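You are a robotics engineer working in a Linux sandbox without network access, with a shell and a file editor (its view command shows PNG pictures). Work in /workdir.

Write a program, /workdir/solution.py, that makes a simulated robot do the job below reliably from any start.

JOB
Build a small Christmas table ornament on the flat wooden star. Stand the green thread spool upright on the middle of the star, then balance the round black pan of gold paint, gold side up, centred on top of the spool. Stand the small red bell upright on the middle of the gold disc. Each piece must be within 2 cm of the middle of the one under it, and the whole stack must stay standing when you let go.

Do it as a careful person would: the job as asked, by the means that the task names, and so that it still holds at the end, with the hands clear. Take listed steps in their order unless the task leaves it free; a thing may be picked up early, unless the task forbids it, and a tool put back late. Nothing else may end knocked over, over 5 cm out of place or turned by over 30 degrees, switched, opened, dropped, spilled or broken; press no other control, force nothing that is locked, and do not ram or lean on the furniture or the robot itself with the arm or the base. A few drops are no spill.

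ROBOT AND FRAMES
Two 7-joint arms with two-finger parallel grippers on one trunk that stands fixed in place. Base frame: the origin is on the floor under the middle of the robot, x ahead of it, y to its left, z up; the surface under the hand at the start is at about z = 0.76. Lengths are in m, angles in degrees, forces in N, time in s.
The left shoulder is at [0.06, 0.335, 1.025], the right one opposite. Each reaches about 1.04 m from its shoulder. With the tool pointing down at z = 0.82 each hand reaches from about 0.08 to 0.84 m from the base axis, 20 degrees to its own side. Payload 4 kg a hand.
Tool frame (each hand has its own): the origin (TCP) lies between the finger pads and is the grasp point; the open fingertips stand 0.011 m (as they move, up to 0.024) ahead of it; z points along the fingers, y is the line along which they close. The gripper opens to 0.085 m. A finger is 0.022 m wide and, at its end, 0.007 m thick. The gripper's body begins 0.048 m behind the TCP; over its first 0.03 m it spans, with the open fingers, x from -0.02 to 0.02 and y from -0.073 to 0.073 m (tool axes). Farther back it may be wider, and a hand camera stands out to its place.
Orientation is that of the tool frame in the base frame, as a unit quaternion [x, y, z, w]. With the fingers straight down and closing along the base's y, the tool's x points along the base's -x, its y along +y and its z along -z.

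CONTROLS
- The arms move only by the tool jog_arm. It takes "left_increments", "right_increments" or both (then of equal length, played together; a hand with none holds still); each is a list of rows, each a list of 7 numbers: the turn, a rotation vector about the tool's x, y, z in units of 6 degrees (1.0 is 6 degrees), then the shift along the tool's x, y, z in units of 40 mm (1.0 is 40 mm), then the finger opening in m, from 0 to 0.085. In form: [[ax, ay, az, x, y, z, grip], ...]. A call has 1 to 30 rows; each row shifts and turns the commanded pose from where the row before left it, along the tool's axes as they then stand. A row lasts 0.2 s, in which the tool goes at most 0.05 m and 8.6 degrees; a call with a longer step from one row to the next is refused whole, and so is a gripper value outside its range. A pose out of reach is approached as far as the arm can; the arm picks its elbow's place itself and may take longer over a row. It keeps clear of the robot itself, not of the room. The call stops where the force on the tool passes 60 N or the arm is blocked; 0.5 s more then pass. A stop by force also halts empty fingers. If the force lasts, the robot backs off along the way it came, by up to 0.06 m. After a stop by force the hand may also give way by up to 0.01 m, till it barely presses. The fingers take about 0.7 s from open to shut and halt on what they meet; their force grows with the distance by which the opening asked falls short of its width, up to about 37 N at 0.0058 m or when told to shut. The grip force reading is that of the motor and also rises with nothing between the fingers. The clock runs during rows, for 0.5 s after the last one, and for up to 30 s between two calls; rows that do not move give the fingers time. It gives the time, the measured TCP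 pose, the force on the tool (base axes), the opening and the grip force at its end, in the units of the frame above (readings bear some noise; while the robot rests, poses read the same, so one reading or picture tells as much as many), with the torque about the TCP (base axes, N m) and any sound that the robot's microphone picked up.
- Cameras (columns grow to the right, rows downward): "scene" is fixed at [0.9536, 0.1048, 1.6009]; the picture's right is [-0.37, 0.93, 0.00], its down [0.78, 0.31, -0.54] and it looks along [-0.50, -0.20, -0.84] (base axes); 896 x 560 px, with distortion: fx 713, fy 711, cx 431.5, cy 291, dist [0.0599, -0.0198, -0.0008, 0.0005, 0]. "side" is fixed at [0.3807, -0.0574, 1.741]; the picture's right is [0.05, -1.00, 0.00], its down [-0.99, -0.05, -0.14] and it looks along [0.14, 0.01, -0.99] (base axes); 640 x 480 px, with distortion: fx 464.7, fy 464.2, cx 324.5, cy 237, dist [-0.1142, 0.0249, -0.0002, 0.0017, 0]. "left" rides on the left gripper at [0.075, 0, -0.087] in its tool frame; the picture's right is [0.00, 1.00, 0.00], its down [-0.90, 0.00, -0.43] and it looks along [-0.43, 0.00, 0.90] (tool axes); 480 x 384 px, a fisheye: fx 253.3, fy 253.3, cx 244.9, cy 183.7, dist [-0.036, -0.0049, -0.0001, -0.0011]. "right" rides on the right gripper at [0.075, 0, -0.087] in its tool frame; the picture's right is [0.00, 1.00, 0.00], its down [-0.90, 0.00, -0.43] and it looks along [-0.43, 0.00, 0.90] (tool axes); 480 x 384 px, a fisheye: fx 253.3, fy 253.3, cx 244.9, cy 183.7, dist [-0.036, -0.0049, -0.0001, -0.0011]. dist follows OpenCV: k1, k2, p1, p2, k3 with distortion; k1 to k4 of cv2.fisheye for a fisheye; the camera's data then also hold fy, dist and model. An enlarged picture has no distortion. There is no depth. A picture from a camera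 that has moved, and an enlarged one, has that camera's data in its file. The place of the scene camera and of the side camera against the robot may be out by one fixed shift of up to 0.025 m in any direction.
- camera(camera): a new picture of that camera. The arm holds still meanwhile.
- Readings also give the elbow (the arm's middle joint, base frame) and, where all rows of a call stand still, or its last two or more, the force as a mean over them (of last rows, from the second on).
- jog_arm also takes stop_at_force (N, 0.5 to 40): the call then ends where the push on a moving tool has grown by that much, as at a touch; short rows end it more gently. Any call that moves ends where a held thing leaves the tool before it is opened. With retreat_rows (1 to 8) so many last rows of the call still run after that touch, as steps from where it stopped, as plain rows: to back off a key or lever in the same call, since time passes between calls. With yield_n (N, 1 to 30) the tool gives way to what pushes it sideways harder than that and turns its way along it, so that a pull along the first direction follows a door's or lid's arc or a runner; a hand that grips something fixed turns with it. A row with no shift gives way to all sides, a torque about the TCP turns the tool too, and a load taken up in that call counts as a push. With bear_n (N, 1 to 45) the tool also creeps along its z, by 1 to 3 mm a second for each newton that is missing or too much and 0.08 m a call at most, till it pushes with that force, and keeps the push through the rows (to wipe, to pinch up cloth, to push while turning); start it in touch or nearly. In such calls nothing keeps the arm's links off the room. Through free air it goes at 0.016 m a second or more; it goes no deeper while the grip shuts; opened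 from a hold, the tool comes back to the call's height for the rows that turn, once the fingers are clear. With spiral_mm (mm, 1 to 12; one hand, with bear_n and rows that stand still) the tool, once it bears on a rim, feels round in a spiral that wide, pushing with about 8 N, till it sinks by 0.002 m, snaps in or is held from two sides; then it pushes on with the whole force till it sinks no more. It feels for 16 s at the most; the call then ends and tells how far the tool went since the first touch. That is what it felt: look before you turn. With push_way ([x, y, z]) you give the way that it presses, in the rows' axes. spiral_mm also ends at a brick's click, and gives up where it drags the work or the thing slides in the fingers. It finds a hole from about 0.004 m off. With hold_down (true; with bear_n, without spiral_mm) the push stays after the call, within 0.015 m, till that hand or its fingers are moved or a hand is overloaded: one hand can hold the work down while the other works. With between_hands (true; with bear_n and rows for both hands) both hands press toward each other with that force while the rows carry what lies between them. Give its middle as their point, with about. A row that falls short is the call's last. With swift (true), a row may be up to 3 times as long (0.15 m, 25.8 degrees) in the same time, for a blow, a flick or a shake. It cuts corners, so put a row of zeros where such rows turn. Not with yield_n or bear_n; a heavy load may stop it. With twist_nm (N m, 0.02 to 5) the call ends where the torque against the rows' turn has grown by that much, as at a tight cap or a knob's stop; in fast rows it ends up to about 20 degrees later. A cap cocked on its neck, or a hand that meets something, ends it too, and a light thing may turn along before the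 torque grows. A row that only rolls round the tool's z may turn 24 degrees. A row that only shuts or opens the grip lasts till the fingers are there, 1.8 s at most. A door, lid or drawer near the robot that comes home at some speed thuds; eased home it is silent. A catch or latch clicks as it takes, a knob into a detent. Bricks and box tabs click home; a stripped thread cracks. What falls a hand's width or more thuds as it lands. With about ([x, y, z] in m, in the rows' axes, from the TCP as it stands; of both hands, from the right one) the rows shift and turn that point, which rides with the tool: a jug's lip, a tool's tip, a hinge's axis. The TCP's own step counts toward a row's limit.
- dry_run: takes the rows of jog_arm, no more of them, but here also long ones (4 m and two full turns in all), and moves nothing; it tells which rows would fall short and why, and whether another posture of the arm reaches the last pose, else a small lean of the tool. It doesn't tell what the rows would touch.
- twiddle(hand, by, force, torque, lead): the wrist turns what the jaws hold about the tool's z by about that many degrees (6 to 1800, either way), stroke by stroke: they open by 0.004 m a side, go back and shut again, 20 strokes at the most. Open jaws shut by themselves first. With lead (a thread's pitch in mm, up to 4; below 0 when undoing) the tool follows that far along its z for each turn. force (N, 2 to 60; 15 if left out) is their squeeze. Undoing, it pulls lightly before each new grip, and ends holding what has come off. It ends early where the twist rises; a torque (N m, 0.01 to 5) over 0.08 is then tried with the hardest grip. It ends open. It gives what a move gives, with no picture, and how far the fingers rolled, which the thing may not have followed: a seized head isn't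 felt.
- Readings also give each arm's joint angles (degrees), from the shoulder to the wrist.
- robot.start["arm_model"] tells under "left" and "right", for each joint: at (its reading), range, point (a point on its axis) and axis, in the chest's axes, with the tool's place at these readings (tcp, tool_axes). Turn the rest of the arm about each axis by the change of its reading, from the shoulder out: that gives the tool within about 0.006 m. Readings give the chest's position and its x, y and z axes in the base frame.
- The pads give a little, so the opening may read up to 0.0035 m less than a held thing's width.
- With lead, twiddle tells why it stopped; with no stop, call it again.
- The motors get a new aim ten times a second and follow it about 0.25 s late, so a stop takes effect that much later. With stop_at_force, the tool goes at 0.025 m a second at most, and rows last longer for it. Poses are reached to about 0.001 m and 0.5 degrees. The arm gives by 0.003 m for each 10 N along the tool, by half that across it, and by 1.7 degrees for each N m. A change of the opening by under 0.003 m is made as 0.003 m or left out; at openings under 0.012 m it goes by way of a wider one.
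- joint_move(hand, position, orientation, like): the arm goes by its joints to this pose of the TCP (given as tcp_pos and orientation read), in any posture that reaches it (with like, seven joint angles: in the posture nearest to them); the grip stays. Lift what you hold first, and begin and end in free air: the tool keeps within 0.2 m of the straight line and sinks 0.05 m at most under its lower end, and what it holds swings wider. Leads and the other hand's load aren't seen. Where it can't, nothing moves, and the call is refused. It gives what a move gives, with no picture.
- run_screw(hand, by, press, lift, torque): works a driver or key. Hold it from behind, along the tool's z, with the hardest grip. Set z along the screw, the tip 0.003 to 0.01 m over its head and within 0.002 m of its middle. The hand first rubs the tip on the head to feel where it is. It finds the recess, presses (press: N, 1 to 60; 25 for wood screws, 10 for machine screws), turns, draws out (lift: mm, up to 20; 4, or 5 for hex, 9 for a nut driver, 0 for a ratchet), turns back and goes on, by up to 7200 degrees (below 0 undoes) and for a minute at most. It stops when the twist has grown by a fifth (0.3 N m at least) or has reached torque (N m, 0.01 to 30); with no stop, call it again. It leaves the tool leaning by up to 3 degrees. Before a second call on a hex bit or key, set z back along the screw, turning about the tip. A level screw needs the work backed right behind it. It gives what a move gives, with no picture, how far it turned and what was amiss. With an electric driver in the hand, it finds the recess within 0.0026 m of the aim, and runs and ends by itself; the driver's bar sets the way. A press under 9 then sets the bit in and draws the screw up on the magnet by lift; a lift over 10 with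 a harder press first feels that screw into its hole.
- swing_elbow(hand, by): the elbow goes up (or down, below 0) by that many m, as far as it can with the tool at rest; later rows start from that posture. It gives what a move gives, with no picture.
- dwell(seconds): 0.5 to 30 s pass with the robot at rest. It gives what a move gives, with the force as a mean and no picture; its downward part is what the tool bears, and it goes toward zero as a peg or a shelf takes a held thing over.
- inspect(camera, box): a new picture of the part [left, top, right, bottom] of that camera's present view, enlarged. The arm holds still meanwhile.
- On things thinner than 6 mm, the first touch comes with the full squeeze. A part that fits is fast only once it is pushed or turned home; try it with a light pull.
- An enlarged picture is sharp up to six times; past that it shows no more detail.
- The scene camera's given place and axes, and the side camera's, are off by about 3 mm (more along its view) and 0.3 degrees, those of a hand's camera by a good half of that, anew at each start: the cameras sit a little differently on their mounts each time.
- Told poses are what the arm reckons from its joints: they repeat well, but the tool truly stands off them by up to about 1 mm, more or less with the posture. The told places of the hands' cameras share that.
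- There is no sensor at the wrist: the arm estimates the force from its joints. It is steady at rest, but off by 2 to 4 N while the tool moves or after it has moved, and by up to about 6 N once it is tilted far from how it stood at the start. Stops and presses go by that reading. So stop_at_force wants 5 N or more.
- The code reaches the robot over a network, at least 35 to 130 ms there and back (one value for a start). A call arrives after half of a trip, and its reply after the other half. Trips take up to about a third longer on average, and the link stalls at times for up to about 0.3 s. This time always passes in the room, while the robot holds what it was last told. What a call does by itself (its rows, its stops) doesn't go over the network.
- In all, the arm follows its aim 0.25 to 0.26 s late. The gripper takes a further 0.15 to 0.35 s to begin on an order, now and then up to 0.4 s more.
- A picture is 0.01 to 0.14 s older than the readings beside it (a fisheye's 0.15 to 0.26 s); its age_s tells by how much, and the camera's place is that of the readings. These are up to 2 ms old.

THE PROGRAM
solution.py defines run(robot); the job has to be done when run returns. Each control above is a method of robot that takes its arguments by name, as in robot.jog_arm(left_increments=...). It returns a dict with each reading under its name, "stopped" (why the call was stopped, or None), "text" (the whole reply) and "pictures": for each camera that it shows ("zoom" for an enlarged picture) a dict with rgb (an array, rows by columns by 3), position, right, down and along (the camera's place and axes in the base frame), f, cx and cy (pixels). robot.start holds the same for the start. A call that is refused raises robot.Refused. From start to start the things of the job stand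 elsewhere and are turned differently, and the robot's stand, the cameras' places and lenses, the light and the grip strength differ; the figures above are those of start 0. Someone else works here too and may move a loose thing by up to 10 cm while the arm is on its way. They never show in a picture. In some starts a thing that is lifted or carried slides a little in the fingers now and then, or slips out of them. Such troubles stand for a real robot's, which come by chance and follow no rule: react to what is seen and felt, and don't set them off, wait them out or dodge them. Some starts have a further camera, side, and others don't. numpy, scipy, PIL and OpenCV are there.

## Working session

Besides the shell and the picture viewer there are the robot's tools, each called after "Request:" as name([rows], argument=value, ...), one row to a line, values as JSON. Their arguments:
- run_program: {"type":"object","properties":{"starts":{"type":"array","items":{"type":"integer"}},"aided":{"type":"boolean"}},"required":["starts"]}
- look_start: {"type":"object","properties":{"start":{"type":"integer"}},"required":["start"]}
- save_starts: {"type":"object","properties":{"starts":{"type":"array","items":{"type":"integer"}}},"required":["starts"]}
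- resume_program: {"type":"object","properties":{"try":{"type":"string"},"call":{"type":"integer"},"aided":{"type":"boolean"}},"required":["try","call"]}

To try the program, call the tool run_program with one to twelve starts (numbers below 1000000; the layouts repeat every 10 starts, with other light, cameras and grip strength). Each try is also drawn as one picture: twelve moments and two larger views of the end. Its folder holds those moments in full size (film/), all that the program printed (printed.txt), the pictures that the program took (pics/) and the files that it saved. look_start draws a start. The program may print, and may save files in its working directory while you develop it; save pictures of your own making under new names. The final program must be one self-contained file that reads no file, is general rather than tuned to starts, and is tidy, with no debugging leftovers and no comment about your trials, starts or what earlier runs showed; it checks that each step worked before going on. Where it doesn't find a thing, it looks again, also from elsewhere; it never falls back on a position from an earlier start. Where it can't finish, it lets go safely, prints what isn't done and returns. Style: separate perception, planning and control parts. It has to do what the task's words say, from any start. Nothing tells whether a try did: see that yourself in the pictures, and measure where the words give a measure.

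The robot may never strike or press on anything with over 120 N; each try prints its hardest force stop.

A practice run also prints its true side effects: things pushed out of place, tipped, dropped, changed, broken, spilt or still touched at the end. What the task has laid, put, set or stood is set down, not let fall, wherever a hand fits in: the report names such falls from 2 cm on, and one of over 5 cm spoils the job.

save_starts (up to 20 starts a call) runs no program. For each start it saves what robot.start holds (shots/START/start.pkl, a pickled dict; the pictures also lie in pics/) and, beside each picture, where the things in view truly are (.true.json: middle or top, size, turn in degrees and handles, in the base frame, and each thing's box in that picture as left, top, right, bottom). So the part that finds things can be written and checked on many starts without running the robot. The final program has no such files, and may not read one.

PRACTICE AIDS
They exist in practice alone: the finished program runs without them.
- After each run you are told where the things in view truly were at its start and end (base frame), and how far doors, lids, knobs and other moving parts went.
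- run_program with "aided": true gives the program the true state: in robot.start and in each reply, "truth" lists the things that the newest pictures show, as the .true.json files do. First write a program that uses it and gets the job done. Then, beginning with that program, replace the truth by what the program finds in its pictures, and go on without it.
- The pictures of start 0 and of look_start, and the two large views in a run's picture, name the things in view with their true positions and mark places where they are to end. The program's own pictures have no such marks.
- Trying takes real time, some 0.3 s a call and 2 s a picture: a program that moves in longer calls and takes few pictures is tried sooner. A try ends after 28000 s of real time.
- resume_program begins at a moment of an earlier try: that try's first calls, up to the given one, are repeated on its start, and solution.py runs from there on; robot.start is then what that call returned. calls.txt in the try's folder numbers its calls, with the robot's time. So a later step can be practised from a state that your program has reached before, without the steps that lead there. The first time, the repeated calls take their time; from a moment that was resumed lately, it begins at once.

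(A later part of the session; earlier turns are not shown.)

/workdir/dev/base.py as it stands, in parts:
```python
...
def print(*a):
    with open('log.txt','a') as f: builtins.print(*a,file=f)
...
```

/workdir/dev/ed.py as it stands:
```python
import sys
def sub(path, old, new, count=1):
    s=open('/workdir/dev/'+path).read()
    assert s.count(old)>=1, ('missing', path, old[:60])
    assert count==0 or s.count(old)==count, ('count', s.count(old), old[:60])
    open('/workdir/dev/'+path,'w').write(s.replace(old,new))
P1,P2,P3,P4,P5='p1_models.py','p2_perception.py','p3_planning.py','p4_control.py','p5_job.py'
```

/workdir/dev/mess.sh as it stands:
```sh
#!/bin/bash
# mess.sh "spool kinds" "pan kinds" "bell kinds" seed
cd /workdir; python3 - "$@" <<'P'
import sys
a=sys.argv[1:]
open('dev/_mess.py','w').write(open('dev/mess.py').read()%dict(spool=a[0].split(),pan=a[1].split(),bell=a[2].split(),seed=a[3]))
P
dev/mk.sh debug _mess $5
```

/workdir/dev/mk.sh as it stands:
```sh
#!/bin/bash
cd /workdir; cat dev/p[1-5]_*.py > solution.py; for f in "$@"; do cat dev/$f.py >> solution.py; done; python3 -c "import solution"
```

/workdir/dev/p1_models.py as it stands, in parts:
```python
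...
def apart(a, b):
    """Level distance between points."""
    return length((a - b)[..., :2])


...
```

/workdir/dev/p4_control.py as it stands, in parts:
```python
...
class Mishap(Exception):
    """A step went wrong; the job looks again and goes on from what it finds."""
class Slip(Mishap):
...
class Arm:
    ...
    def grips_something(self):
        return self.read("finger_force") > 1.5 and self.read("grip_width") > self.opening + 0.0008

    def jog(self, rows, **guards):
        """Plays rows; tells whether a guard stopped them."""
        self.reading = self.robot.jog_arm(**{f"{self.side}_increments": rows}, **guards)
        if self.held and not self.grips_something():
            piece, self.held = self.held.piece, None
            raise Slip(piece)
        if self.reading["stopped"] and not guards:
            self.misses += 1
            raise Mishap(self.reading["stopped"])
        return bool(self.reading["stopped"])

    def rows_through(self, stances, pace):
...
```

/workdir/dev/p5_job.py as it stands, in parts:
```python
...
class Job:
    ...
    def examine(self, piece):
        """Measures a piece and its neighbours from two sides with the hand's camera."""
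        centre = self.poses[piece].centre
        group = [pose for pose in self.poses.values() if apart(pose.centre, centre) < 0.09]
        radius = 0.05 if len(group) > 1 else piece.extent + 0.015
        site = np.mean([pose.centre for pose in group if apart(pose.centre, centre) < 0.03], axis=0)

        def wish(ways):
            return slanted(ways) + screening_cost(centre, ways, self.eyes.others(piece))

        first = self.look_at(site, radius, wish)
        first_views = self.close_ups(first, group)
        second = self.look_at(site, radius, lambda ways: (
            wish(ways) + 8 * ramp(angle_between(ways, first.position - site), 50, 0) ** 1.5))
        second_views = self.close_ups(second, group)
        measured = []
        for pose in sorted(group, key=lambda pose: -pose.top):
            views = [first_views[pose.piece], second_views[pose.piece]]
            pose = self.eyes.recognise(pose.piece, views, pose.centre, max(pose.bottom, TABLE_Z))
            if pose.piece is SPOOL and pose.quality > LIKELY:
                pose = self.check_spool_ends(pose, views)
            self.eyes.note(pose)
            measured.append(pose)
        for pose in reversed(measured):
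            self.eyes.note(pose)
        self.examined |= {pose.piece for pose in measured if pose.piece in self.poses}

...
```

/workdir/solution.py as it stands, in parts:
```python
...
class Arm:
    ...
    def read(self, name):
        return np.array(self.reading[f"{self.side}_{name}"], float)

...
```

```bash
cd /workdir/dev; python3 - <<'E'
from ed import *
sub(P5, '''        """Measures a piece and its neighbours from two sides with the hand's camera."""
        centre = self.poses[piece].centre
        group = [pose for pose in self.poses.values() if apart(pose.centre, centre) < 0.09]
''', '''        """Measures a piece, and those of its neighbours that need it, from two sides with the hand's camera."""
        centre = self.poses[piece].centre
        group = [pose for pose in self.poses.values()
                 if apart(pose.centre, centre) < 0.09 and pose.piece not in self.examined]
''')
sub(P4, '''        self.reading = self.robot.jog_arm(**{f"{self.side}_increments": rows}, **guards)
        if self.held and not self.grips_something():
            piece, self.held = self.held.piece, None
            raise Slip(piece)
        if self.reading["stopped"] and not guards:
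            self.misses += 1
            raise Mishap(self.reading["stopped"])
        return bool(self.reading["stopped"])
''', '''        self.reading = self.robot.jog_arm(**{f"{self.side}_increments": rows}, **guards)
        stopped = self.reading["stopped"]
        self.check_load()
        if stopped and not guards:
            self.misses += 1
            raise Mishap(stopped)
        return bool(stopped)
''')
sub(P4, '''    def jog(self, rows, **guards):''', '''    def check_load(self):
        """Reports a slip if the fingers hold nothing any more, even after a moment at rest."""
        if self.held and not self.grips_something():
            self.reading = self.robot.dwell(seconds=0.5)
            if not self.grips_something():
                piece, self.held = self.held.piece, None
                raise Slip(piece)

    def jog(self, rows, **guards):''')
E
sed -n 108,200p p2_perception.py; cat mess.py; cat noside.py
```

```text
                u, v = (u * scale + 2 * k[2] * u * v + k[3] * (r2 + 2 * u * u),
                        v * scale + 2 * k[3] * u * v + k[2] * (r2 + 2 * v * v))
        return np.stack([picture["cx"] + picture["f"] * u,
                         picture["cy"] + picture.get("fy", picture["f"]) * v], axis=-1)

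    def box(self, centre, radius):
        """Left, top, right and bottom of a ball's image."""
        way = unit(centre - self.position)
        across = unit(np.cross(way, self.axes[:, 1]))
        angles = np.arange(0, 360, 30)[:, None]
        rim = self.project(centre + radius * (cos(angles) * across + sin(angles) * np.cross(way, across)))
        return np.concatenate([rim.min(axis=0), rim.max(axis=0)])

    def shows(self, centre, radius):
        box = self.box(centre, radius)
        return bool((box[:2] >= 0).all() and (box[2:] < self.size).all())

    def slide_to(self, points, z):
        """Points moved along their lines of sight to the given height."""
        rays = points - self.position
        return self.position + rays * ((z - self.position[2]) / np.minimum(rays[..., 2:], -1e-3))


class View(Lens):
    """A picture, sorted into materials."""

    def __init__(self, picture, gain):
        super().__init__(picture)
        smooth = cv2.GaussianBlur(picture["rgb"].astype(np.float32), (0, 0),
                                  0.6 if "dist" in picture else 1.2)
        self.maps = colour_maps(smooth * np.float32(gain))

    def sample(self, colour, points):
        return lookup(self.maps[colour], self.project(points))

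    def from_above(self, height, *colours):
        """Material maps laid out on the table's grid at a height; grazing sight is left out."""
        points = GRID + UP * height
        pixels = self.project(points)
        pixels[apart(points, self.position) > 2.6 * (self.position[2] - TABLE_Z)] = -9
        return [lookup(self.maps[colour], pixels) for colour in colours]

    @cached_property
    def bare_table(self):
        return self.from_above(0, "table")[0] > 0.5

    @cached_property
    def flat_depth(self):
        """How far each cell lies inside what looks flat: bare table or a sheet of paper."""
        pale = (self.from_above(0, "light")[0] > 170) & ~self.bare_table
        pale = cv2.morphologyEx(pale.astype(np.uint8), cv2.MORPH_CLOSE, annulus(0, 0.006))
        sheets = cv2.dilate(cv2.erode(pale, annulus(0, 0.024)), annulus(0, 0.034))
        return depth_inside(cv2.medianBlur(sheets | self.bare_table, 3) > 0)

    def clearance(self, points):
        """Free room around points, as far as this picture shows flat ground through them."""
        ground = self.slide_to(points, TABLE_Z)
        nearness = (self.position[2] - points[..., 2]) / (self.position[2] - TABLE_Z)
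        return np.where(nearness > 0.1, grid_lookup(self.flat_depth, ground) * nearness, -1.0)


def star_cues(view):
    wood, table = view.from_above(STAR.height, "wood", "table")
    best = np.zeros_like(wood)
    for turn in range(0, 72, 8):
        shape = np.zeros((61, 61), np.uint8)
        for _, corners in Pose.resting(STAR, (0, 0), towards=turn).parts:
            cv2.fillConvexPoly(shape, cv2.convexHull(np.int32(np.round(corners[:, :2] / CELL + 30))), 1)
        around = cv2.dilate(shape, annulus(0, 0.012)) - shape
        best = np.maximum(best, cv2.filter2D(wood, -1, shape / shape.sum() - around / around.sum()))
    return [best * ramp(ring_mean(table, 0.05, 0.07), 0.0, 0.1)]


def spool_cues(view):
    green, white = view.from_above(SPOOL.height / 2, "green", "white")
    thread = ring_mean(green, 0, 0.006) - 3 * ring_mean(green, 0.036, 0.044)
    thread *= ramp(ring_mean(white, 0, 0.03), 0.0, 0.05)
    white, table = view.from_above(SPOOL.height, "white", "table")
    flange = ring_mean(white, 0.007, 0.012) ** 3 * (1 - ring_mean(np.maximum(white, table), 0, 0.002))
    return [thread, flange - 0.5 * ring_mean(white, 0.018, 0.024)]


def pan_cues(view):
    light, gold, black, table = view.from_above(PAN.height * 0.8, "light", "gold", "black", "table")
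    dark_lines = ramp(light / (cv2.morphologyEx(light, cv2.MORPH_CLOSE, annulus(0, 0.01)) + 1), 0.9, 0.7)
    rim = ring_mean(cv2.dilate(dark_lines, annulus(0, 0.002)), 0.026, 0.03)
    gold_disc = ring_mean(gold, 0, 0.021) ** 2 - ring_mean(gold, 0.034, 0.042)
    black = small_blobs(black, 0.008)
    black_disc = 0.5 * ring_mean(black, 0, 0.024) + 0.3 * ring_mean(black, 0, 0.008)
    free_standing = ramp(ring_mean(np.maximum(table, ramp(light, 120, 170)), 0.042, 0.05), 0.5, 0.85)
    return [gold_disc * rim, black_disc * free_standing]




# ---- development harness: lets pieces go to practise the recovery ----
MOST_STEPS=200
_DROPS={'thread spool':%(spool)s,'paint pan':%(pan)s,'bell':%(bell)s}
_rng=None
_carry=Job.carry
def _drop(arm):
    piece,arm.held=arm.held.piece,None
    arm.set_fingers(arm.read('grip_width')+0.012)
    raise Slip(piece)
def _messy(self,stance):
    global _rng
    arm=self.arm;todo=_DROPS[arm.held.piece.name]
    if _rng is None: _rng=np.random.default_rng(int(arm.robot.start['pictures']['scene']['rgb'].sum())+%(seed)s)
    if not todo or arm.load.tilt>15 or (sys._getframe(1).f_code.co_name=='put_aside' and todo[0]!='flip'): return _carry(self,stance)
    kind=todo[0];final=sys._getframe(1).f_code.co_name=='stack'
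    if kind=='late' and not final: return _carry(self,stance)
    todo.pop(0);LOG('DROP',kind,arm.held.piece.name)
    route=self.planner.carry(arm.side,arm.stance,stance,arm.held)
    n=1 if kind=='flip' else int(_rng.integers(1,len(route)))
    arm.follow(route[:n],CARRYING)
    if kind=='tip':
        s=arm.stance;s[4]=55 if apart(s[:3],SHOULDERS[arm.side])>0.56 else -35;s[2]+=0.01
        s[3]=bearing(arm.side,s)+_rng.uniform(-15,15)
        arm.follow(sweep(arm.side,arm.stance,s),CARRYING)
    if kind=='flip':
        s=arm.stance;s[4]=68;s[2]=0.83;b=bearing(arm.side,s);s[3]=b
        s[:2]=SHOULDERS[arm.side][:2]+0.6*np.array([cos(b),sin(b)])
        arm.follow(self.planner.carry(arm.side,arm.stance,s,arm.held),CARRYING)
    _drop(arm)
_lean_cost=lean_cost
def lean_cost(piece,lean):
    if _DROPS[piece.name][:1]==['flip']: return ((lean+45)/4.)**2
    return _lean_cost(piece,lean)
Job.carry=_messy
import sys


_run2=run
def run(robot):
    robot.start['pictures'].pop('side',None)
    _run2(robot)
```

```bash
cd /workdir; dev/mess.sh "" "" "late late" 7 && echo ok
```

```text
ok
```

Request:
run_program(starts=[2,5,10,14], aided=true)

```text
start 2: the program ran to its end; ended at 126 s after 101 calls; force stops 0; side effects: none; picture: runs/021_start2/film.png
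truly, at the start (base frame, m): thread spool middle [0.651, 0.161, 0.781], turned 166.0 degrees; wooden star middle [0.525, -0.031, 0.762], turned 62.0 degrees; gold paint pan middle [0.578, 0.094, 0.765], turned 114.0 degrees; bell ornament middle [0.601, -0.222, 0.769], turned -169.0 degrees; gift tag middle [0.72, -0.21, 0.76], its own corners [[0.673, -0.184, 0.76], [0.678, -0.244, 0.76], [0.767, -0.236, 0.76], [0.762, -0.176, 0.76]], 100% lying open; gift tag middle [0.715, -0.305, 0.76], its own corners [[0.674, -0.27, 0.76], [0.667, -0.329, 0.76], [0.756, -0.34, 0.76], [0.763, -0.281, 0.76]], 100% lying open; paper burnisher middle [0.752, -0.085, 0.763], turned -4.0 degrees; creasing pen middle [0.76, -0.024, 0.765], turned 6.0 degrees; ink pad lid middle [0.724, -0.43, 0.777], turned to -0.0 degrees (shut 0.0, open 150.0); ink pad middle [0.725, -0.43, 0.767], turned -90.0 degrees; striped card middle [0.825, 0.254, 0.76], its own corners [[0.675, 0.364, 0.76], [0.673, 0.15, 0.76], [0.97, 0.146, 0.76], [0.972, 0.361, 0.76]], 100% lying open; bonbon charm middle [0.754, 0.44, 0.763], turned -117.0 degrees; star stamp middle [0.84, -0.33, 0.79], turned -98.0 degrees; glue stick cap middle [0.9, -0.12, 0.831], turned -90.0 degrees
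truly, at the end (base frame, m): thread spool middle [0.529, -0.033, 0.786], turned 158.0 degrees; wooden star middle [0.525, -0.031, 0.762], turned 62.0 degrees; gold paint pan middle [0.529, -0.035, 0.813], turned 101.0 degrees; bell ornament middle [0.54, -0.04, 0.828], turned -172.0 degrees
truly, parts that move: ink pad lid turns from 0 (shut) to 150 (open) degrees: -0 at the start, -0 to -0 on the way, -0 at the end
Looking again: the bell slipped out of the fingers
The ornament stands.

start 5: the program ran to its end; ended at 141 s after 134 calls; force stops 0; side effects: none; picture: runs/021_start5/film.png
truly, at the start (base frame, m): thread spool middle [0.645, 0.008, 0.781], turned 46.0 degrees; wooden star middle [0.661, -0.175, 0.763], turned -68.0 degrees; gold paint pan middle [0.54, -0.338, 0.765], turned 150.0 degrees; bell ornament middle [0.511, 0.007, 0.769], turned 22.0 degrees; creasing pen middle [0.76, -0.024, 0.765], turned 6.0 degrees; striped card middle [0.825, 0.254, 0.76], its own corners [[0.675, 0.364, 0.76], [0.673, 0.15, 0.76], [0.97, 0.146, 0.76], [0.972, 0.361, 0.76]], 100% lying open; paper burnisher middle [0.752, -0.085, 0.763], turned -4.0 degrees; gift tag middle [0.715, -0.305, 0.76], its own corners [[0.674, -0.27, 0.76], [0.667, -0.329, 0.76], [0.756, -0.34, 0.76], [0.763, -0.281, 0.76]], 100% lying open; ink pad lid middle [0.724, -0.43, 0.777], turned to -0.0 degrees (shut 0.0, open 150.0); gift tag middle [0.72, -0.21, 0.76], its own corners [[0.673, -0.184, 0.76], [0.678, -0.244, 0.76], [0.767, -0.236, 0.76], [0.762, -0.176, 0.76]], 100% lying open; ink pad middle [0.725, -0.43, 0.767], turned -90.0 degrees; ruler middle [0.864, 0.245, 0.761], turned -91.0 degrees; bonbon charm middle [0.754, 0.44,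 0.763], turned -117.0 degrees
truly, at the end (base frame, m): thread spool middle [0.65, -0.168, 0.786], turned 6.0 degrees; wooden star middle [0.66, -0.174, 0.762], turned -67.0 degrees; gold paint pan middle [0.651, -0.168, 0.813], turned 166.0 degrees; bell ornament middle [0.651, -0.167, 0.828], turned 44.0 degrees
truly, parts that move: ink pad lid turns from 0 (shut) to 150 (open) degrees: -0 at the start, -0 to -0 on the way, -0 at the end
Looking again: the bell slipped out of the fingers
Looking again: the bell slipped out of the fingers
The ornament stands.

start 10: the program ran to its end; ended at 222 s after 180 calls; force stops 0; side effects: none; picture: runs/021_start10/film.png
truly, at the start (base frame, m): thread spool middle [0.716, 0.105, 0.781], turned -147.0 degrees; wooden star middle [0.448, 0.084, 0.762], turned 33.0 degrees; gold paint pan middle [0.767, -0.194, 0.766], turned 148.0 degrees; bell ornament middle [0.53, -0.099, 0.769], turned 8.0 degrees; gift tag middle [0.715, -0.305, 0.76], its own corners [[0.674, -0.27, 0.76], [0.667, -0.329, 0.76], [0.756, -0.34, 0.76], [0.763, -0.281, 0.76]], 100% lying open; gift tag middle [0.72, -0.21, 0.76], its own corners [[0.673, -0.184, 0.76], [0.678, -0.244, 0.76], [0.767, -0.236, 0.76], [0.762, -0.176, 0.76]], 100% lying open; ink pad lid middle [0.724, -0.43, 0.777], turned to -0.0 degrees (shut 0.0, open 150.0); ink pad middle [0.725, -0.43, 0.767], turned -90.0 degrees; paper burnisher middle [0.752, -0.085, 0.763], turned -4.0 degrees; bonbon charm middle [0.754, 0.44, 0.763], turned -117.0 degrees
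truly, at the end (base frame, m): thread spool middle [0.451, 0.079, 0.786], turned -145.0 degrees; wooden star middle [0.448, 0.085, 0.762], turned 33.0 degrees; gold paint pan middle [0.45, 0.079, 0.813], turned 168.0 degrees; bell ornament middle [0.449, 0.077, 0.828], turned -118.0 degrees
truly, parts that move: ink pad lid turns from 0 (shut) to 150 (open) degrees: -0 at the start, -0 to -0 on the way, -0 at the end
Looking again: the bell slipped out of the fingers
Looking again: the bell slipped out of the fingers
The ornament stands.

start 14: the program ran to its end; ended at 306 s after 257 calls; force stops 0; side effects: none; picture: runs/021_start14/film.png
truly, at the start (base frame, m): thread spool middle [0.748, 0.177, 0.781], turned -73.0 degrees; wooden star middle [0.414, 0.021, 0.762], turned 80.0 degrees; gold paint pan middle [0.41, -0.246, 0.765], turned -110.0 degrees; bell ornament middle [0.403, -0.163, 0.769], turned -110.0 degrees; creasing pen middle [0.71, 0.026, 0.765], turned 6.0 degrees; gift tag middle [0.67, -0.16, 0.76], its own corners [[0.623, -0.134, 0.76], [0.628, -0.194, 0.76], [0.717, -0.186, 0.76], [0.712, -0.126, 0.76]], 100% lying open; striped card middle [0.775, 0.305, 0.76], its own corners [[0.625, 0.414, 0.76], [0.623, 0.2, 0.76], [0.92, 0.196, 0.76], [0.922, 0.411, 0.76]], 100% lying open; gift tag middle [0.665, -0.255, 0.76], its own corners [[0.624, -0.22, 0.76], [0.617, -0.279, 0.76], [0.706, -0.29, 0.76], [0.713, -0.231, 0.76]], 100% lying open; paper burnisher middle [0.702, -0.035, 0.763], turned -4.0 degrees; ruler middle [0.814, 0.295, 0.761], turned -91.0 degrees; bonbon charm middle [0.704, 0.49, 0.763], turned -117.0 degrees; ink pad lid middle [0.674, -0.38, 0.777], turned to -0.0 degrees (shut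 0.0, open 150.0); ink pad middle [0.675, -0.38, 0.767], turned -90.0 degrees
truly, at the end (base frame, m): thread spool middle [0.418, 0.019, 0.786], turned -132.0 degrees; wooden star middle [0.413, 0.02, 0.762], turned 79.0 degrees; gold paint pan middle [0.42, 0.019, 0.813], turned -109.0 degrees; bell ornament middle [0.421, 0.015, 0.828], turned 23.0 degrees; ink pad lid middle [0.674, -0.38, 0.777], turned to -0.0 degrees (shut 0.0, open 150.0); ink pad middle [0.675, -0.38, 0.767], turned -90.0 degrees; gift tag middle [0.665, -0.255, 0.76], its own corners [[0.624, -0.22, 0.76], [0.617, -0.279, 0.76], [0.706, -0.29, 0.76], [0.713, -0.231, 0.76]], 100% lying open; gift tag middle [0.67, -0.16, 0.76], its own corners [[0.623, -0.134, 0.76], [0.628, -0.194, 0.76], [0.717, -0.186, 0.76], [0.712, -0.126, 0.76]], 100% lying open
truly, parts that move: ink pad lid turns from 0 (shut) to 150 (open) degrees: -0 at the start, -0 to -0 on the way, -0 at the end
Looking again: the bell slipped out of the fingers
Looking again: the bell does not show between the fingers
Looking again: the bell slipped out of the fingers
The ornament stands.
```

```bash
cd /workdir; dev/mk.sh; python3 -m pyflakes solution.py 2>&1 | head; python3 - <<'E'
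import ast,re,collections
src=open('/workdir/solution.py').read()
t=ast.parse(src)
names=set()
for n in ast.walk(t):
    if isinstance(n,(ast.FunctionDef,ast.ClassDef)): names.add(n.name)
    if isinstance(n,ast.Attribute) and isinstance(n.ctx,ast.Store): names.add(n.attr)
    if isinstance(n,ast.Name) and isinstance(n.ctx,ast.Store): names.add(n.id)
    if isinstance(n,ast.arg): names.add(n.arg)
for n in sorted(names):
    if len(re.findall(r'\b'+n+r'\b',src))<2: print('unused',n)
for f in ast.walk(t):
    if isinstance(f,ast.FunctionDef):
        st={n.id for n in ast.walk(f) if isinstance(n,ast.Name) and isinstance(n.ctx,ast.Store)}|{a.arg for a in f.args.args}
        ld={n.id for n in ast.walk(f) if isinstance(n,ast.Name) and isinstance(n.ctx,ast.Load)}
        for x in st-ld-{'_','self'}: print(f.name,x)
print(max(len(l) for l in src.splitlines()), len(src.splitlines()))
E
grep -n "dwell" runs/021_start*/calls.txt | head
```

```text
python3.13: No module named pyflakes
unused __bool__
115 1673
```

Request:
run_program(starts=[110,111,112,113,114,115,116,117,118,119])

```text
start 110: the program ran to its end; ended at 129 s after 103 calls; force stops 0; side effects: none; picture: runs/022_start110/film.png
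truly, at the start (base frame, m): thread spool middle [0.716, 0.105, 0.781], turned -147.0 degrees; wooden star middle [0.448, 0.084, 0.762], turned 33.0 degrees; gold paint pan middle [0.767, -0.194, 0.766], turned 148.0 degrees; bell ornament middle [0.53, -0.099, 0.769], turned 8.0 degrees; gift tag middle [0.72, -0.21, 0.76], its own corners [[0.673, -0.184, 0.76], [0.678, -0.244, 0.76], [0.767, -0.236, 0.76], [0.762, -0.176, 0.76]], 100% lying open; gift tag middle [0.715, -0.305, 0.76], its own corners [[0.674, -0.27, 0.76], [0.667, -0.329, 0.76], [0.756, -0.34, 0.76], [0.763, -0.281, 0.76]], 100% lying open; paper burnisher middle [0.752, -0.085, 0.763], turned -4.0 degrees; creasing pen middle [0.76, -0.024, 0.765], turned 6.0 degrees; ink pad lid middle [0.724, -0.43, 0.777], turned to -0.0 degrees (shut 0.0, open 150.0); striped card middle [0.825, 0.254, 0.76], its own corners [[0.675, 0.364, 0.76], [0.673, 0.15, 0.76], [0.97, 0.146, 0.76], [0.972, 0.361, 0.76]], 100% lying open; ink pad middle [0.725, -0.43, 0.767], turned -90.0 degrees; bonbon charm middle [0.754, 0.44, 0.763], turned -117.0 degrees; star stamp middle [0.84, -0.33, 0.79], turned -98.0 degrees; glue stick cap middle [0.9, -0.12, 0.831], turned -90.0 degrees; ruler middle [0.864, 0.245, 0.761], turned -91.0 degrees
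truly, at the end (base frame, m): thread spool middle [0.449, 0.081, 0.786], turned -129.0 degrees; wooden star middle [0.448, 0.085, 0.762], turned 33.0 degrees; gold paint pan middle [0.449, 0.08, 0.813], turned 148.0 degrees; bell ornament middle [0.448, 0.081, 0.828], turned 16.0 degrees
truly, parts that move: ink pad lid turns from 0 (shut) to 150 (open) degrees: -0 at the start, -0 to -0 on the way, -0 at the end
The ornament stands.

start 111: the program ran to its end; ended at 137 s after 107 calls; force stops 0; side effects: none; picture: runs/022_start111/film.png
truly, at the start (base frame, m): thread spool middle [0.721, -0.003, 0.781], turned 142.0 degrees; wooden star middle [0.546, -0.217, 0.762], turned 59.0 degrees; gold paint pan middle [0.546, -0.387, 0.765], turned 19.0 degrees; bell ornament middle [0.465, 0.13, 0.769], turned -173.0 degrees; gift tag middle [0.67, -0.26, 0.76], its own corners [[0.623, -0.234, 0.76], [0.628, -0.294, 0.76], [0.717, -0.286, 0.76], [0.712, -0.226, 0.76]], 100% lying open; gift tag middle [0.665, -0.355, 0.76], its own corners [[0.624, -0.32, 0.76], [0.617, -0.379, 0.76], [0.706, -0.39, 0.76], [0.713, -0.331, 0.76]], 100% lying open; paper burnisher middle [0.702, -0.135, 0.763], turned -4.0 degrees; ink pad lid middle [0.674, -0.48, 0.777], turned to -0.0 degrees (shut 0.0, open 150.0); ink pad middle [0.675, -0.48, 0.767], turned -90.0 degrees; creasing pen middle [0.71, -0.074, 0.765], turned 6.0 degrees; star stamp middle [0.79, -0.38, 0.79], turned -98.0 degrees
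truly, at the end (base frame, m): thread spool middle [0.551, -0.219, 0.786], turned 106.0 degrees; wooden star middle [0.546, -0.217, 0.762], turned 59.0 degrees; gold paint pan middle [0.552, -0.222, 0.813], turned 75.0 degrees; bell ornament middle [0.553, -0.225, 0.828], turned 170.0 degrees; gift tag middle [0.665, -0.355, 0.76], its own corners [[0.624, -0.32, 0.76], [0.617, -0.379, 0.76], [0.706, -0.39, 0.76], [0.713, -0.331, 0.76]], 100% lying open; gift tag middle [0.67, -0.26, 0.76], its own corners [[0.623, -0.234, 0.76], [0.628, -0.294, 0.76], [0.717, -0.286, 0.76], [0.712, -0.226, 0.76]], 100% lying open; ink pad lid middle [0.674, -0.48, 0.777], turned to -0.0 degrees (shut 0.0, open 150.0); ink pad middle [0.675, -0.48, 0.767], turned -90.0 degrees; bonbon charm middle [0.704, 0.39, 0.763], turned -117.0 degrees
truly, parts that move: ink pad lid turns from 0 (shut) to 150 (open) degrees: -0 at the start, -0 to -0 on the way, -0 at the end
The ornament stands.

start 112: the program ran to its end; ended at 148 s after 125 calls; force stops 0; side effects: none; picture: runs/022_start112/film.png
truly, at the start (base frame, m): thread spool middle [0.651, 0.161, 0.781], turned 166.0 degrees; wooden star middle [0.525, -0.031, 0.762], turned 62.0 degrees; gold paint pan middle [0.578, 0.094, 0.765], turned 114.0 degrees; bell ornament middle [0.601, -0.222, 0.769], turned -169.0 degrees; gift tag middle [0.72, -0.21, 0.76], its own corners [[0.673, -0.184, 0.76], [0.678, -0.244, 0.76], [0.767, -0.236, 0.76], [0.762, -0.176, 0.76]], 100% lying open; gift tag middle [0.715, -0.305, 0.76], its own corners [[0.674, -0.27, 0.76], [0.667, -0.329, 0.76], [0.756, -0.34, 0.76], [0.763, -0.281, 0.76]], 100% lying open; paper burnisher middle [0.752, -0.085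, 0.763], turned -4.0 degrees; creasing pen middle [0.76, -0.024, 0.765], turned 6.0 degrees; ink pad lid middle [0.724, -0.43, 0.777], turned to -0.0 degrees (shut 0.0, open 150.0); ink pad middle [0.725, -0.43, 0.767], turned -90.0 degrees; bonbon charm middle [0.754, 0.44, 0.763], turned -117.0 degrees; striped card middle [0.825, 0.254, 0.76], its own corners [[0.675, 0.364, 0.76], [0.673, 0.15, 0.76], [0.97, 0.146, 0.76], [0.972, 0.361, 0.76]], 100% lying open; star stamp middle [0.84, -0.33, 0.79], turned -98.0 degrees; glue stick cap middle [0.9, -0.12, 0.831], turned -90.0 degrees
truly, at the end (base frame, m): thread spool middle [0.53, -0.033, 0.786], turned 158.0 degrees; wooden star middle [0.525, -0.031, 0.762], turned 62.0 degrees; gold paint pan middle [0.532, -0.034, 0.813], turned 103.0 degrees; bell ornament middle [0.533, -0.037, 0.828], turned -147.0 degrees
truly, parts that move: ink pad lid turns from 0 (shut) to 150 (open) degrees: -0 at the start, -0 to -0 on the way, -0 at the end
Looking again: the paint pan does not show between the fingers
The ornament stands.

start 113: the program ran to its end; ended at 128 s after 98 calls; force stops 0; side effects: none; picture: runs/022_start113/film.png
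truly, at the start (base frame, m): thread spool middle [0.793, 0.067, 0.781], turned 163.0 degrees; wooden star middle [0.705, -0.148, 0.763], turned -85.0 degrees; gold paint pan middle [0.638, -0.3, 0.765], turned -128.0 degrees; bell ornament middle [0.424, 0.024, 0.769], turned -38.0 degrees; gift tag middle [0.715, -0.305, 0.76], its own corners [[0.674, -0.27, 0.76], [0.667, -0.329, 0.76], [0.756, -0.34, 0.76], [0.763, -0.281, 0.76]], 100% lying open; gift tag middle [0.72, -0.21, 0.76], its own corners [[0.673, -0.184, 0.76], [0.678, -0.244, 0.76], [0.767, -0.236, 0.76], [0.762, -0.176, 0.76]], 100% lying open; creasing pen middle [0.76, -0.024, 0.765], turned 6.0 degrees; ink pad lid middle [0.724, -0.43, 0.777], turned to -0.0 degrees (shut 0.0, open 150.0); ink pad middle [0.725, -0.43, 0.767], turned -90.0 degrees; paper burnisher middle [0.752, -0.085, 0.763], turned -4.0 degrees; striped card middle [0.825, 0.255, 0.76], its own corners [[0.675, 0.364, 0.76], [0.673, 0.15, 0.76], [0.97, 0.146, 0.76], [0.972, 0.361, 0.76]], 100% lying open; star stamp middle [0.84, -0.33, 0.79], turned -98.0 degrees; ruler middle [0.864, 0.245, 0.761], turned -91.0 degrees
truly, at the end (base frame, m): thread spool middle [0.701, -0.15, 0.786], turned 131.0 degrees; wooden star middle [0.705, -0.148, 0.762], turned -85.0 degrees; gold paint pan middle [0.702, -0.15, 0.813], turned -116.0 degrees; bell ornament middle [0.701, -0.148, 0.828], turned -51.0 degrees
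truly, parts that move: ink pad lid turns from 0 (shut) to 150 (open) degrees: -0 at the start, -0 to -0 on the way, -0 at the end
The ornament stands.

start 114: the program ran to its end; ended at 153 s after 128 calls; force stops 0; side effects: none; picture: runs/022_start114/film.png
truly, at the start (base frame, m): thread spool middle [0.748, 0.177, 0.781], turned -73.0 degrees; wooden star middle [0.414, 0.021, 0.762], turned 80.0 degrees; gold paint pan middle [0.41, -0.246, 0.765], turned -110.0 degrees; bell ornament middle [0.403, -0.163, 0.769], turned -110.0 degrees; gift tag middle [0.665, -0.255, 0.76], its own corners [[0.624, -0.22, 0.76], [0.617, -0.279, 0.76], [0.706, -0.29, 0.76], [0.713, -0.231, 0.76]], 100% lying open; ink pad lid middle [0.674, -0.38, 0.777], turned to -0.0 degrees (shut 0.0, open 150.0); gift tag middle [0.67, -0.16, 0.76], its own corners [[0.623, -0.134, 0.76], [0.628, -0.194, 0.76], [0.717, -0.186, 0.76], [0.712, -0.126, 0.76]], 100% lying open; ink pad middle [0.675, -0.38, 0.767], turned -90.0 degrees; red paper middle [0.71, 0.7, 0.76], its own corners [[0.63, 0.769, 0.76], [0.641, 0.62, 0.76], [0.79, 0.63, 0.76], [0.78, 0.78, 0.76]], 100% lying open; bonbon charm middle [0.704, 0.49, 0.763], turned -117.0 degrees; star stamp middle [0.79, -0.28, 0.79], turned -98.0 degrees; paper strip middle [0.7, 0.86, 0.76], its own corners [[0.628, 0.896, 0.76], [0.623, 0.837, 0.76], [0.772, 0.823, 0.76], [0.778, 0.883, 0.76]], 100% lying open; paper burnisher middle [0.702, -0.035, 0.763], turned -4.0 degrees
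truly, at the end (base frame, m): thread spool middle [0.417, 0.02, 0.786], turned -92.0 degrees; wooden star middle [0.414, 0.021, 0.762], turned 80.0 degrees; gold paint pan middle [0.417, 0.02, 0.813], turned -47.0 degrees; bell ornament middle [0.417, 0.021, 0.828], turned -84.0 degrees; ink pad lid middle [0.674, -0.38, 0.777], turned to -0.0 degrees (shut 0.0, open 150.0); ink pad middle [0.675, -0.38, 0.767], turned -90.0 degrees; gift tag middle [0.665, -0.255, 0.76], its own corners [[0.624, -0.22, 0.76], [0.617, -0.279, 0.76], [0.706, -0.29, 0.76], [0.713, -0.231, 0.76]], 100% lying open
truly, parts that move: ink pad lid turns from 0 (shut) to 150 (open) degrees: -0 at the start, -0 to -0 on the way, -0 at the end
Looking again: the paint pan does not show between the fingers
The ornament stands.

start 115: the program ran to its end; ended at 122 s after 102 calls; force stops 0; side effects: none; picture: runs/022_start115/film.png
truly, at the start (base frame, m): thread spool middle [0.645, 0.008, 0.781], turned 46.0 degrees; wooden star middle [0.661, -0.175, 0.763], turned -68.0 degrees; gold paint pan middle [0.54, -0.338, 0.765], turned 150.0 degrees; bell ornament middle [0.511, 0.007, 0.769], turned 22.0 degrees; gift tag middle [0.715, -0.305, 0.76], its own corners [[0.674, -0.27, 0.76], [0.667, -0.329, 0.76], [0.756, -0.34, 0.76], [0.763, -0.281, 0.76]], 100% lying open; ink pad lid middle [0.724, -0.43, 0.777], turned to -0.0 degrees (shut 0.0, open 150.0); gift tag middle [0.72, -0.21, 0.76], its own corners [[0.673, -0.184, 0.76], [0.678, -0.244, 0.76], [0.767, -0.236, 0.76], [0.762, -0.176, 0.76]], 100% lying open; ink pad middle [0.725, -0.43, 0.767], turned -90.0 degrees
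truly, at the end (base frame, m): thread spool middle [0.652, -0.17, 0.786], turned 77.0 degrees; wooden star middle [0.659, -0.173, 0.763], turned -67.0 degrees; gold paint pan middle [0.653, -0.17, 0.813], turned 129.0 degrees; bell ornament middle [0.654, -0.17, 0.828], turned -15.0 degrees
truly, parts that move: ink pad lid turns from 0 (shut) to 150 (open) degrees: -0 at the start, -0 to -0 on the way, -0 at the end
The ornament stands.

start 116: the program ran to its end; ended at 157 s after 122 calls; force stops 0; side effects: none; picture: runs/022_start116/film.png
truly, at the start (base frame, m): thread spool middle [0.736, -0.152, 0.781], turned -4.0 degrees; wooden star middle [0.658, 0.239, 0.763], turned -90.0 degrees; gold paint pan middle [0.505, -0.037, 0.765], turned 30.0 degrees; bell ornament middle [0.527, -0.194, 0.769], turned 135.0 degrees; gift tag middle [0.715, -0.305, 0.76], its own corners [[0.674, -0.27, 0.76], [0.667, -0.329, 0.76], [0.756, -0.34, 0.76], [0.763, -0.281, 0.76]], 100% lying open; ink pad lid middle [0.724, -0.43, 0.777], turned to -0.0 degrees (shut 0.0, open 150.0); gift tag middle [0.72, -0.21, 0.76], its own corners [[0.673, -0.184, 0.76], [0.678, -0.244, 0.76], [0.767, -0.236, 0.76], [0.762, -0.176, 0.76]], 100% lying open; ink pad middle [0.725, -0.43, 0.767], turned -90.0 degrees; star stamp middle [0.84, -0.33, 0.79], turned -98.0 degrees; paper burnisher middle [0.752, -0.085, 0.763], turned -4.0 degrees; creasing pen middle [0.76, -0.024, 0.765], turned 6.0 degrees
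truly, at the end (base frame, m): thread spool middle [0.656, 0.239, 0.786], turned 23.0 degrees; wooden star middle [0.657, 0.239, 0.763], turned -90.0 degrees; gold paint pan middle [0.658, 0.238, 0.813], turned 114.0 degrees; bell ornament middle [0.658, 0.239, 0.828], turned 175.0 degrees
truly, parts that move: ink pad lid turns from 0 (shut) to 150 (open) degrees: -0 at the start, -0 to -0 on the way, -0 at the end
Looking again: the paint pan does not show between the fingers
The ornament stands.

start 117: the program ran to its end; ended at 166 s after 145 calls; force stops 0; side effects: none; picture: runs/022_start117/film.png
truly, at the start (base frame, m): thread spool middle [0.813, 0.092, 0.781], turned 131.0 degrees; wooden star middle [0.573, 0.197, 0.762], turned 55.0 degrees; gold paint pan middle [0.515, -0.141, 0.765], turned -81.0 degrees; bell ornament middle [0.43, -0.146, 0.769], turned 147.0 degrees; gift tag middle [0.72, -0.21, 0.76], its own corners [[0.673, -0.184, 0.76], [0.678, -0.244, 0.76], [0.767, -0.236, 0.76], [0.762, -0.176, 0.76]], 100% lying open; gift tag middle [0.715, -0.305, 0.76], its own corners [[0.674, -0.27, 0.76], [0.667, -0.329, 0.76], [0.756, -0.34, 0.76], [0.763, -0.281, 0.76]], 100% lying open; ink pad lid middle [0.724, -0.43, 0.777], turned to -0.0 degrees (shut 0.0, open 150.0); paper burnisher middle [0.752, -0.085, 0.763], turned -4.0 degrees; striped card middle [0.825, 0.254, 0.76], its own corners [[0.675, 0.364, 0.76], [0.673, 0.15, 0.76], [0.97, 0.146, 0.76], [0.972, 0.361, 0.76]], 100% lying open; ink pad middle [0.725, -0.43, 0.767], turned -90.0 degrees; creasing pen middle [0.76, -0.024, 0.765], turned 6.0 degrees; bonbon charm middle [0.754, 0.44, 0.763], turned -117.0 degrees; ruler middle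 [0.864, 0.245, 0.761], turned -91.0 degrees; star stamp middle [0.84, -0.33, 0.79], turned -98.0 degrees
truly, at the end (base frame, m): thread spool middle [0.577, 0.195, 0.786], turned 141.0 degrees; wooden star middle [0.573, 0.197, 0.762], turned 55.0 degrees; gold paint pan middle [0.578, 0.193, 0.813], turned -51.0 degrees; bell ornament middle [0.578, 0.193, 0.828], turned 159.0 degrees
truly, parts that move: ink pad lid turns from 0 (shut) to 150 (open) degrees: -0 at the start, -0 to -0 on the way, -0 at the end
Looking again: the thread spool does not show between the fingers
Looking again: the thread spool slipped out of the fingers
The ornament stands.

start 118: the program ran to its end; ended at 149 s after 121 calls; force stops 0; side effects: none; picture: runs/022_start118/film.png
truly, at the start (base frame, m): thread spool middle [0.719, -0.18, 0.781], turned -63.0 degrees; wooden star middle [0.597, -0.217, 0.763], turned 157.0 degrees; gold paint pan middle [0.408, 0.019, 0.765], turned 0.0 degrees; bell ornament middle [0.679, -0.032, 0.769], turned 152.0 degrees; ink pad lid middle [0.674, -0.48, 0.777], turned to -0.0 degrees (shut 0.0, open 150.0); gift tag middle [0.665, -0.355, 0.76], its own corners [[0.624, -0.32, 0.76], [0.617, -0.379, 0.76], [0.706, -0.39, 0.76], [0.713, -0.331, 0.76]], 100% lying open; ink pad middle [0.675, -0.48, 0.767], turned -90.0 degrees; gift tag middle [0.67, -0.26, 0.76], its own corners [[0.623, -0.234, 0.76], [0.628, -0.294, 0.76], [0.717, -0.286, 0.76], [0.712, -0.226, 0.76]], 100% lying open; star stamp middle [0.79, -0.38, 0.79], turned -98.0 degrees; creasing pen middle [0.71, -0.074, 0.765], turned 6.0 degrees; paper burnisher middle [0.702, -0.135, 0.763], turned -4.0 degrees
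truly, at the end (base frame, m): thread spool middle [0.6, -0.213, 0.786], turned -107.0 degrees; wooden star middle [0.597, -0.217, 0.762], turned 157.0 degrees; gold paint pan middle [0.601, -0.213, 0.813], turned 4.0 degrees; bell ornament middle [0.601, -0.214, 0.828], turned 139.0 degrees; gift tag middle [0.665, -0.355, 0.76], its own corners [[0.624, -0.32, 0.76], [0.617, -0.379, 0.76], [0.706, -0.39, 0.76], [0.713, -0.331, 0.76]], 100% lying open; gift tag middle [0.67, -0.26, 0.76], its own corners [[0.623, -0.234, 0.76], [0.628, -0.294, 0.76], [0.717, -0.286, 0.76], [0.712, -0.226, 0.76]], 100% lying open; ink pad lid middle [0.674, -0.48, 0.777], turned to -0.0 degrees (shut 0.0, open 150.0); ink pad middle [0.675, -0.48, 0.767], turned -90.0 degrees; bonbon charm middle [0.704, 0.39, 0.763], turned -117.0 degrees
truly, parts that move: ink pad lid turns from 0 (shut) to 150 (open) degrees: -0 at the start, -0 to -0 on the way, -0 at the end
Looking again: the bell does not show between the fingers
The ornament stands.

start 119: the program ran to its end; ended at 150 s after 130 calls; force stops 0; side effects: none; picture: runs/022_start119/film.png
truly, at the start (base frame, m): thread spool middle [0.563, 0.086, 0.781], turned 5.0 degrees; wooden star middle [0.628, -0.165, 0.763], turned -115.0 degrees; gold paint pan middle [0.339, -0.211, 0.765], turned -76.0 degrees; bell ornament middle [0.433, 0.035, 0.769], turned 72.0 degrees; creasing pen middle [0.66, -0.024, 0.765], turned 6.0 degrees; gift tag middle [0.62, -0.21, 0.76], its own corners [[0.573, -0.184, 0.76], [0.578, -0.244, 0.76], [0.667, -0.236, 0.76], [0.662, -0.176, 0.76]], 100% lying open; striped card middle [0.725, 0.254, 0.76], its own corners [[0.575, 0.364, 0.76], [0.573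, 0.15, 0.76], [0.87, 0.146, 0.76], [0.872, 0.361, 0.76]], 100% lying open; gift tag middle [0.615, -0.305, 0.76], its own corners [[0.574, -0.27, 0.76], [0.567, -0.329, 0.76], [0.656, -0.34, 0.76], [0.663, -0.281, 0.76]], 100% lying open; ruler middle [0.764, 0.245, 0.761], turned -91.0 degrees; paper burnisher middle [0.652, -0.085, 0.763], turned -4.0 degrees; ink pad lid middle [0.624, -0.43, 0.777], turned to -0.0 degrees (shut 0.0, open 150.0); star stamp middle [0.74, -0.33, 0.79], turned -98.0 degrees; ink pad middle [0.625, -0.43, 0.767], turned -90.0 degrees; glue stick cap middle [0.8, -0.12, 0.831], turned -90.0 degrees; graphite pencil middle [0.807, 0.287, 0.764], turned 106.0 degrees; eraser middle [0.785, -0.035, 0.765], turned -70.0 degrees
truly, at the end (base frame, m): thread spool middle [0.624, -0.163, 0.786], turned -85.0 degrees; wooden star middle [0.628, -0.166, 0.762], turned -115.0 degrees; gold paint pan middle [0.624, -0.161, 0.813], turned -76.0 degrees; bell ornament middle [0.623, -0.161, 0.828], turned 44.0 degrees; gift tag middle [0.615, -0.305, 0.76], its own corners [[0.574, -0.27, 0.76], [0.567, -0.329, 0.76], [0.656, -0.34, 0.76], [0.663, -0.281, 0.76]], 100% lying open; ink pad lid middle [0.624, -0.43, 0.777], turned to -0.0 degrees (shut 0.0, open 150.0); ink pad middle [0.625, -0.43, 0.767], turned -90.0 degrees; gift tag middle [0.62, -0.21, 0.76], its own corners [[0.573, -0.184, 0.76], [0.578, -0.244, 0.76], [0.667, -0.236, 0.76], [0.662, -0.176, 0.76]], 100% lying open; bonbon charm middle [0.654, 0.44, 0.763], turned -117.0 degrees
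truly, parts that move: ink pad lid turns from 0 (shut) to 150 (open) degrees: -0 at the start, -0 to -0 on the way, -0 at the end
Looking again: the bell slipped out of the fingers
The ornament stands.
```

```bash
cd /workdir; cp solution.py dev/good_022.py; cat dev/show.py; cat dev/mont.py; ls runs/022_start112 runs/022_start112/pics | head -80; cut -c1-110 runs/022_start112/calls.txt | sed -n 40,75p
```

```text
import sys,re; sys.path.insert(0,'/workdir/dev')
from ov import *
# show.py RUN cols width call... : pictures at those calls with the logged pose drawn
run=sys.argv[1];cols=int(sys.argv[2]);w=int(sys.argv[3]);P,T=pics(run);ims=[];lab=[]
L=open(f'/workdir/runs/{run}/log.txt').read().splitlines()
for n in map(int,sys.argv[4:]):
    v=view(P[n]);ps=[];q=''
    for l in L:
        m=re.match(r'\[ *%d +\d+\] (recheck|recognise \dv) (\w+) c=\[(.*?)\] tilt=(\S+) hd=(\S+) bot=\S+ q=(\S+)'%n,l)
        if m:
            p=Pose(PC[m[2]],np.array(m[3].split(),float),Rotation.from_euler('ZY',[float(m[5]),float(m[4])],degrees=True).as_matrix())
            if m[2]!='star': ps.append(p)
            q+=f' {m[2]} {m[6]}'
    ims.append(draw(v,ps));lab.append(f'{n}{q}')
mont(ims,'/workdir/v/m.jpg',cols,(w,int(w*.8)),lab)
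import sys,cv2,numpy as np
def mont(ims,out,cols=3,size=(480,384),labels=None):
    t=[]
    for k,i in enumerate(ims):
        s=min(size[0]/i.shape[1],size[1]/i.shape[0]); j=cv2.resize(i,None,fx=s,fy=s,interpolation=cv2.INTER_AREA if s<1 else cv2.INTER_CUBIC)
        c=np.zeros((size[1],size[0],3),np.uint8);c[:j.shape[0],:j.shape[1]]=j[:size[1],:size[0]]
        if labels: cv2.putText(c,labels[k],(3,14),0,0.45,(255,0,0),1)
        t.append(c)
    while len(t)%cols: t.append(np.zeros_like(t[0]))
    cv2.imwrite(out,np.vstack([np.hstack(t[i:i+cols]) for i in range(0,len(t),cols)]))
if __name__=='__main__':
    cols=int(sys.argv[1]);w=int(sys.argv[2]);fs=sys.argv[3:]
    mont([cv2.imread(f) for f in fs],'/workdir/v/m.jpg',cols,(w,int(w*.8)),[f.replace('runs/','').replace('pics/','')[:-4] for f in fs])
runs/022_start112:
calls.txt
film
film.png
pics
printed.txt
solution.py

runs/022_start112/pics:
000_left.json
000_left.png
000_right.json
000_right.png
000_scene.json
000_scene.png
000_side.json
000_side.png
009_scene.json
009_scene.png
010_side.json
010_side.png
011_right.json
011_right.png
012_zoom.json
012_zoom.png
013_zoom.json
013_zoom.png
014_zoom.json
014_zoom.png
015_zoom.json
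015_zoom.png
018_right.json
018_right.png
019_zoom.json
019_zoom.png
021_right.json
021_right.png
022_zoom.json
022_zoom.png
027_zoom.json
027_zoom.png
034_zoom.json
034_zoom.png
035_right.json
035_right.png
036_scene.json
036_scene.png
037_side.json
037_side.png
038_zoom.json
038_zoom.png
039_zoom.json
039_zoom.png
048_right.json
048_right.png
049_zoom.json
049_zoom.png
052_right.json
052_right.png
053_zoom.json
053_zoom.png
055_right.json
055_right.png
056_zoom.json
056_zoom.png
059_right.json
059_right.png
060_zoom.json
060_zoom.png
065_zoom.json
065_zoom.png
068_right.json
068_right.png
069_zoom.json
069_zoom.png
072_right.json
072_right.png
073_zoom.json
073_zoom.png
074_scene.json
40 52.2 s jog_arm
41 52.3 s camera
42 52.5 s inspect
43 54.8 s jog_arm
44 54.9 s camera
45 55.0 s inspect
46 57.2 s jog_arm
47 57.3 s camera
48 57.5 s inspect
49 60.5 s jog_arm
50 60.6 s camera
51 60.8 s inspect
52 63.5 s jog_arm
53 64.9 s jog_arm
54 67.1 s jog_arm
55 67.2 s inspect
56 68.9 s jog_arm
57 70.5 s jog_arm
58 70.6 s camera
59 70.7 s inspect
60 73.0 s jog_arm
61 73.1 s camera
62 73.3 s inspect
63 74.0 s camera
64 74.2 s camera
65 74.3 s camera
66 75.0 s inspect
67 77.0 s jog_arm
68 77.1 s camera
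69 77.3 s inspect
70 80.7 s jog_arm
71 81.6 s jog_arm
72 81.7 s camera
73 81.9 s inspect
74 86.3 s jog_arm
75 87.7 s jog_arm
```

View /workdir/runs/022_start112/film.png

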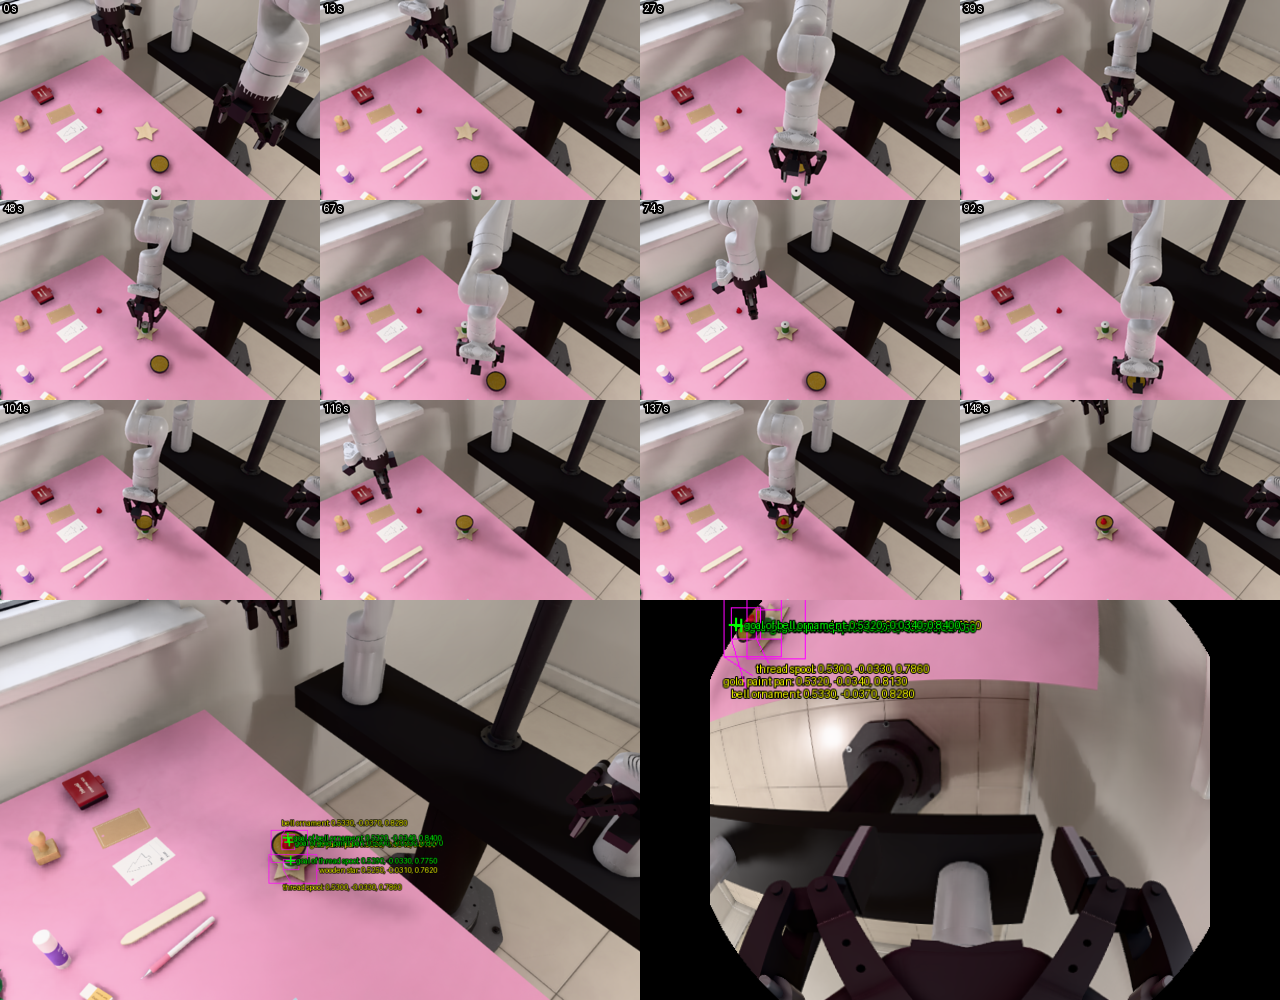

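```bash
cd /workdir; python3 - <<'E'
import cv2,numpy as np
ims=[cv2.imread(f'runs/022_start{s}/film.png')[:600] for s in (114,116)]
cv2.imwrite('v/a.jpg',np.vstack(ims))
ims=[cv2.imread(f'runs/022_start{s}/film.png')[:600] for s in (117,118)]
cv2.imwrite('v/b.jpg',np.vstack(ims))
E
```

```text
(no output)
```

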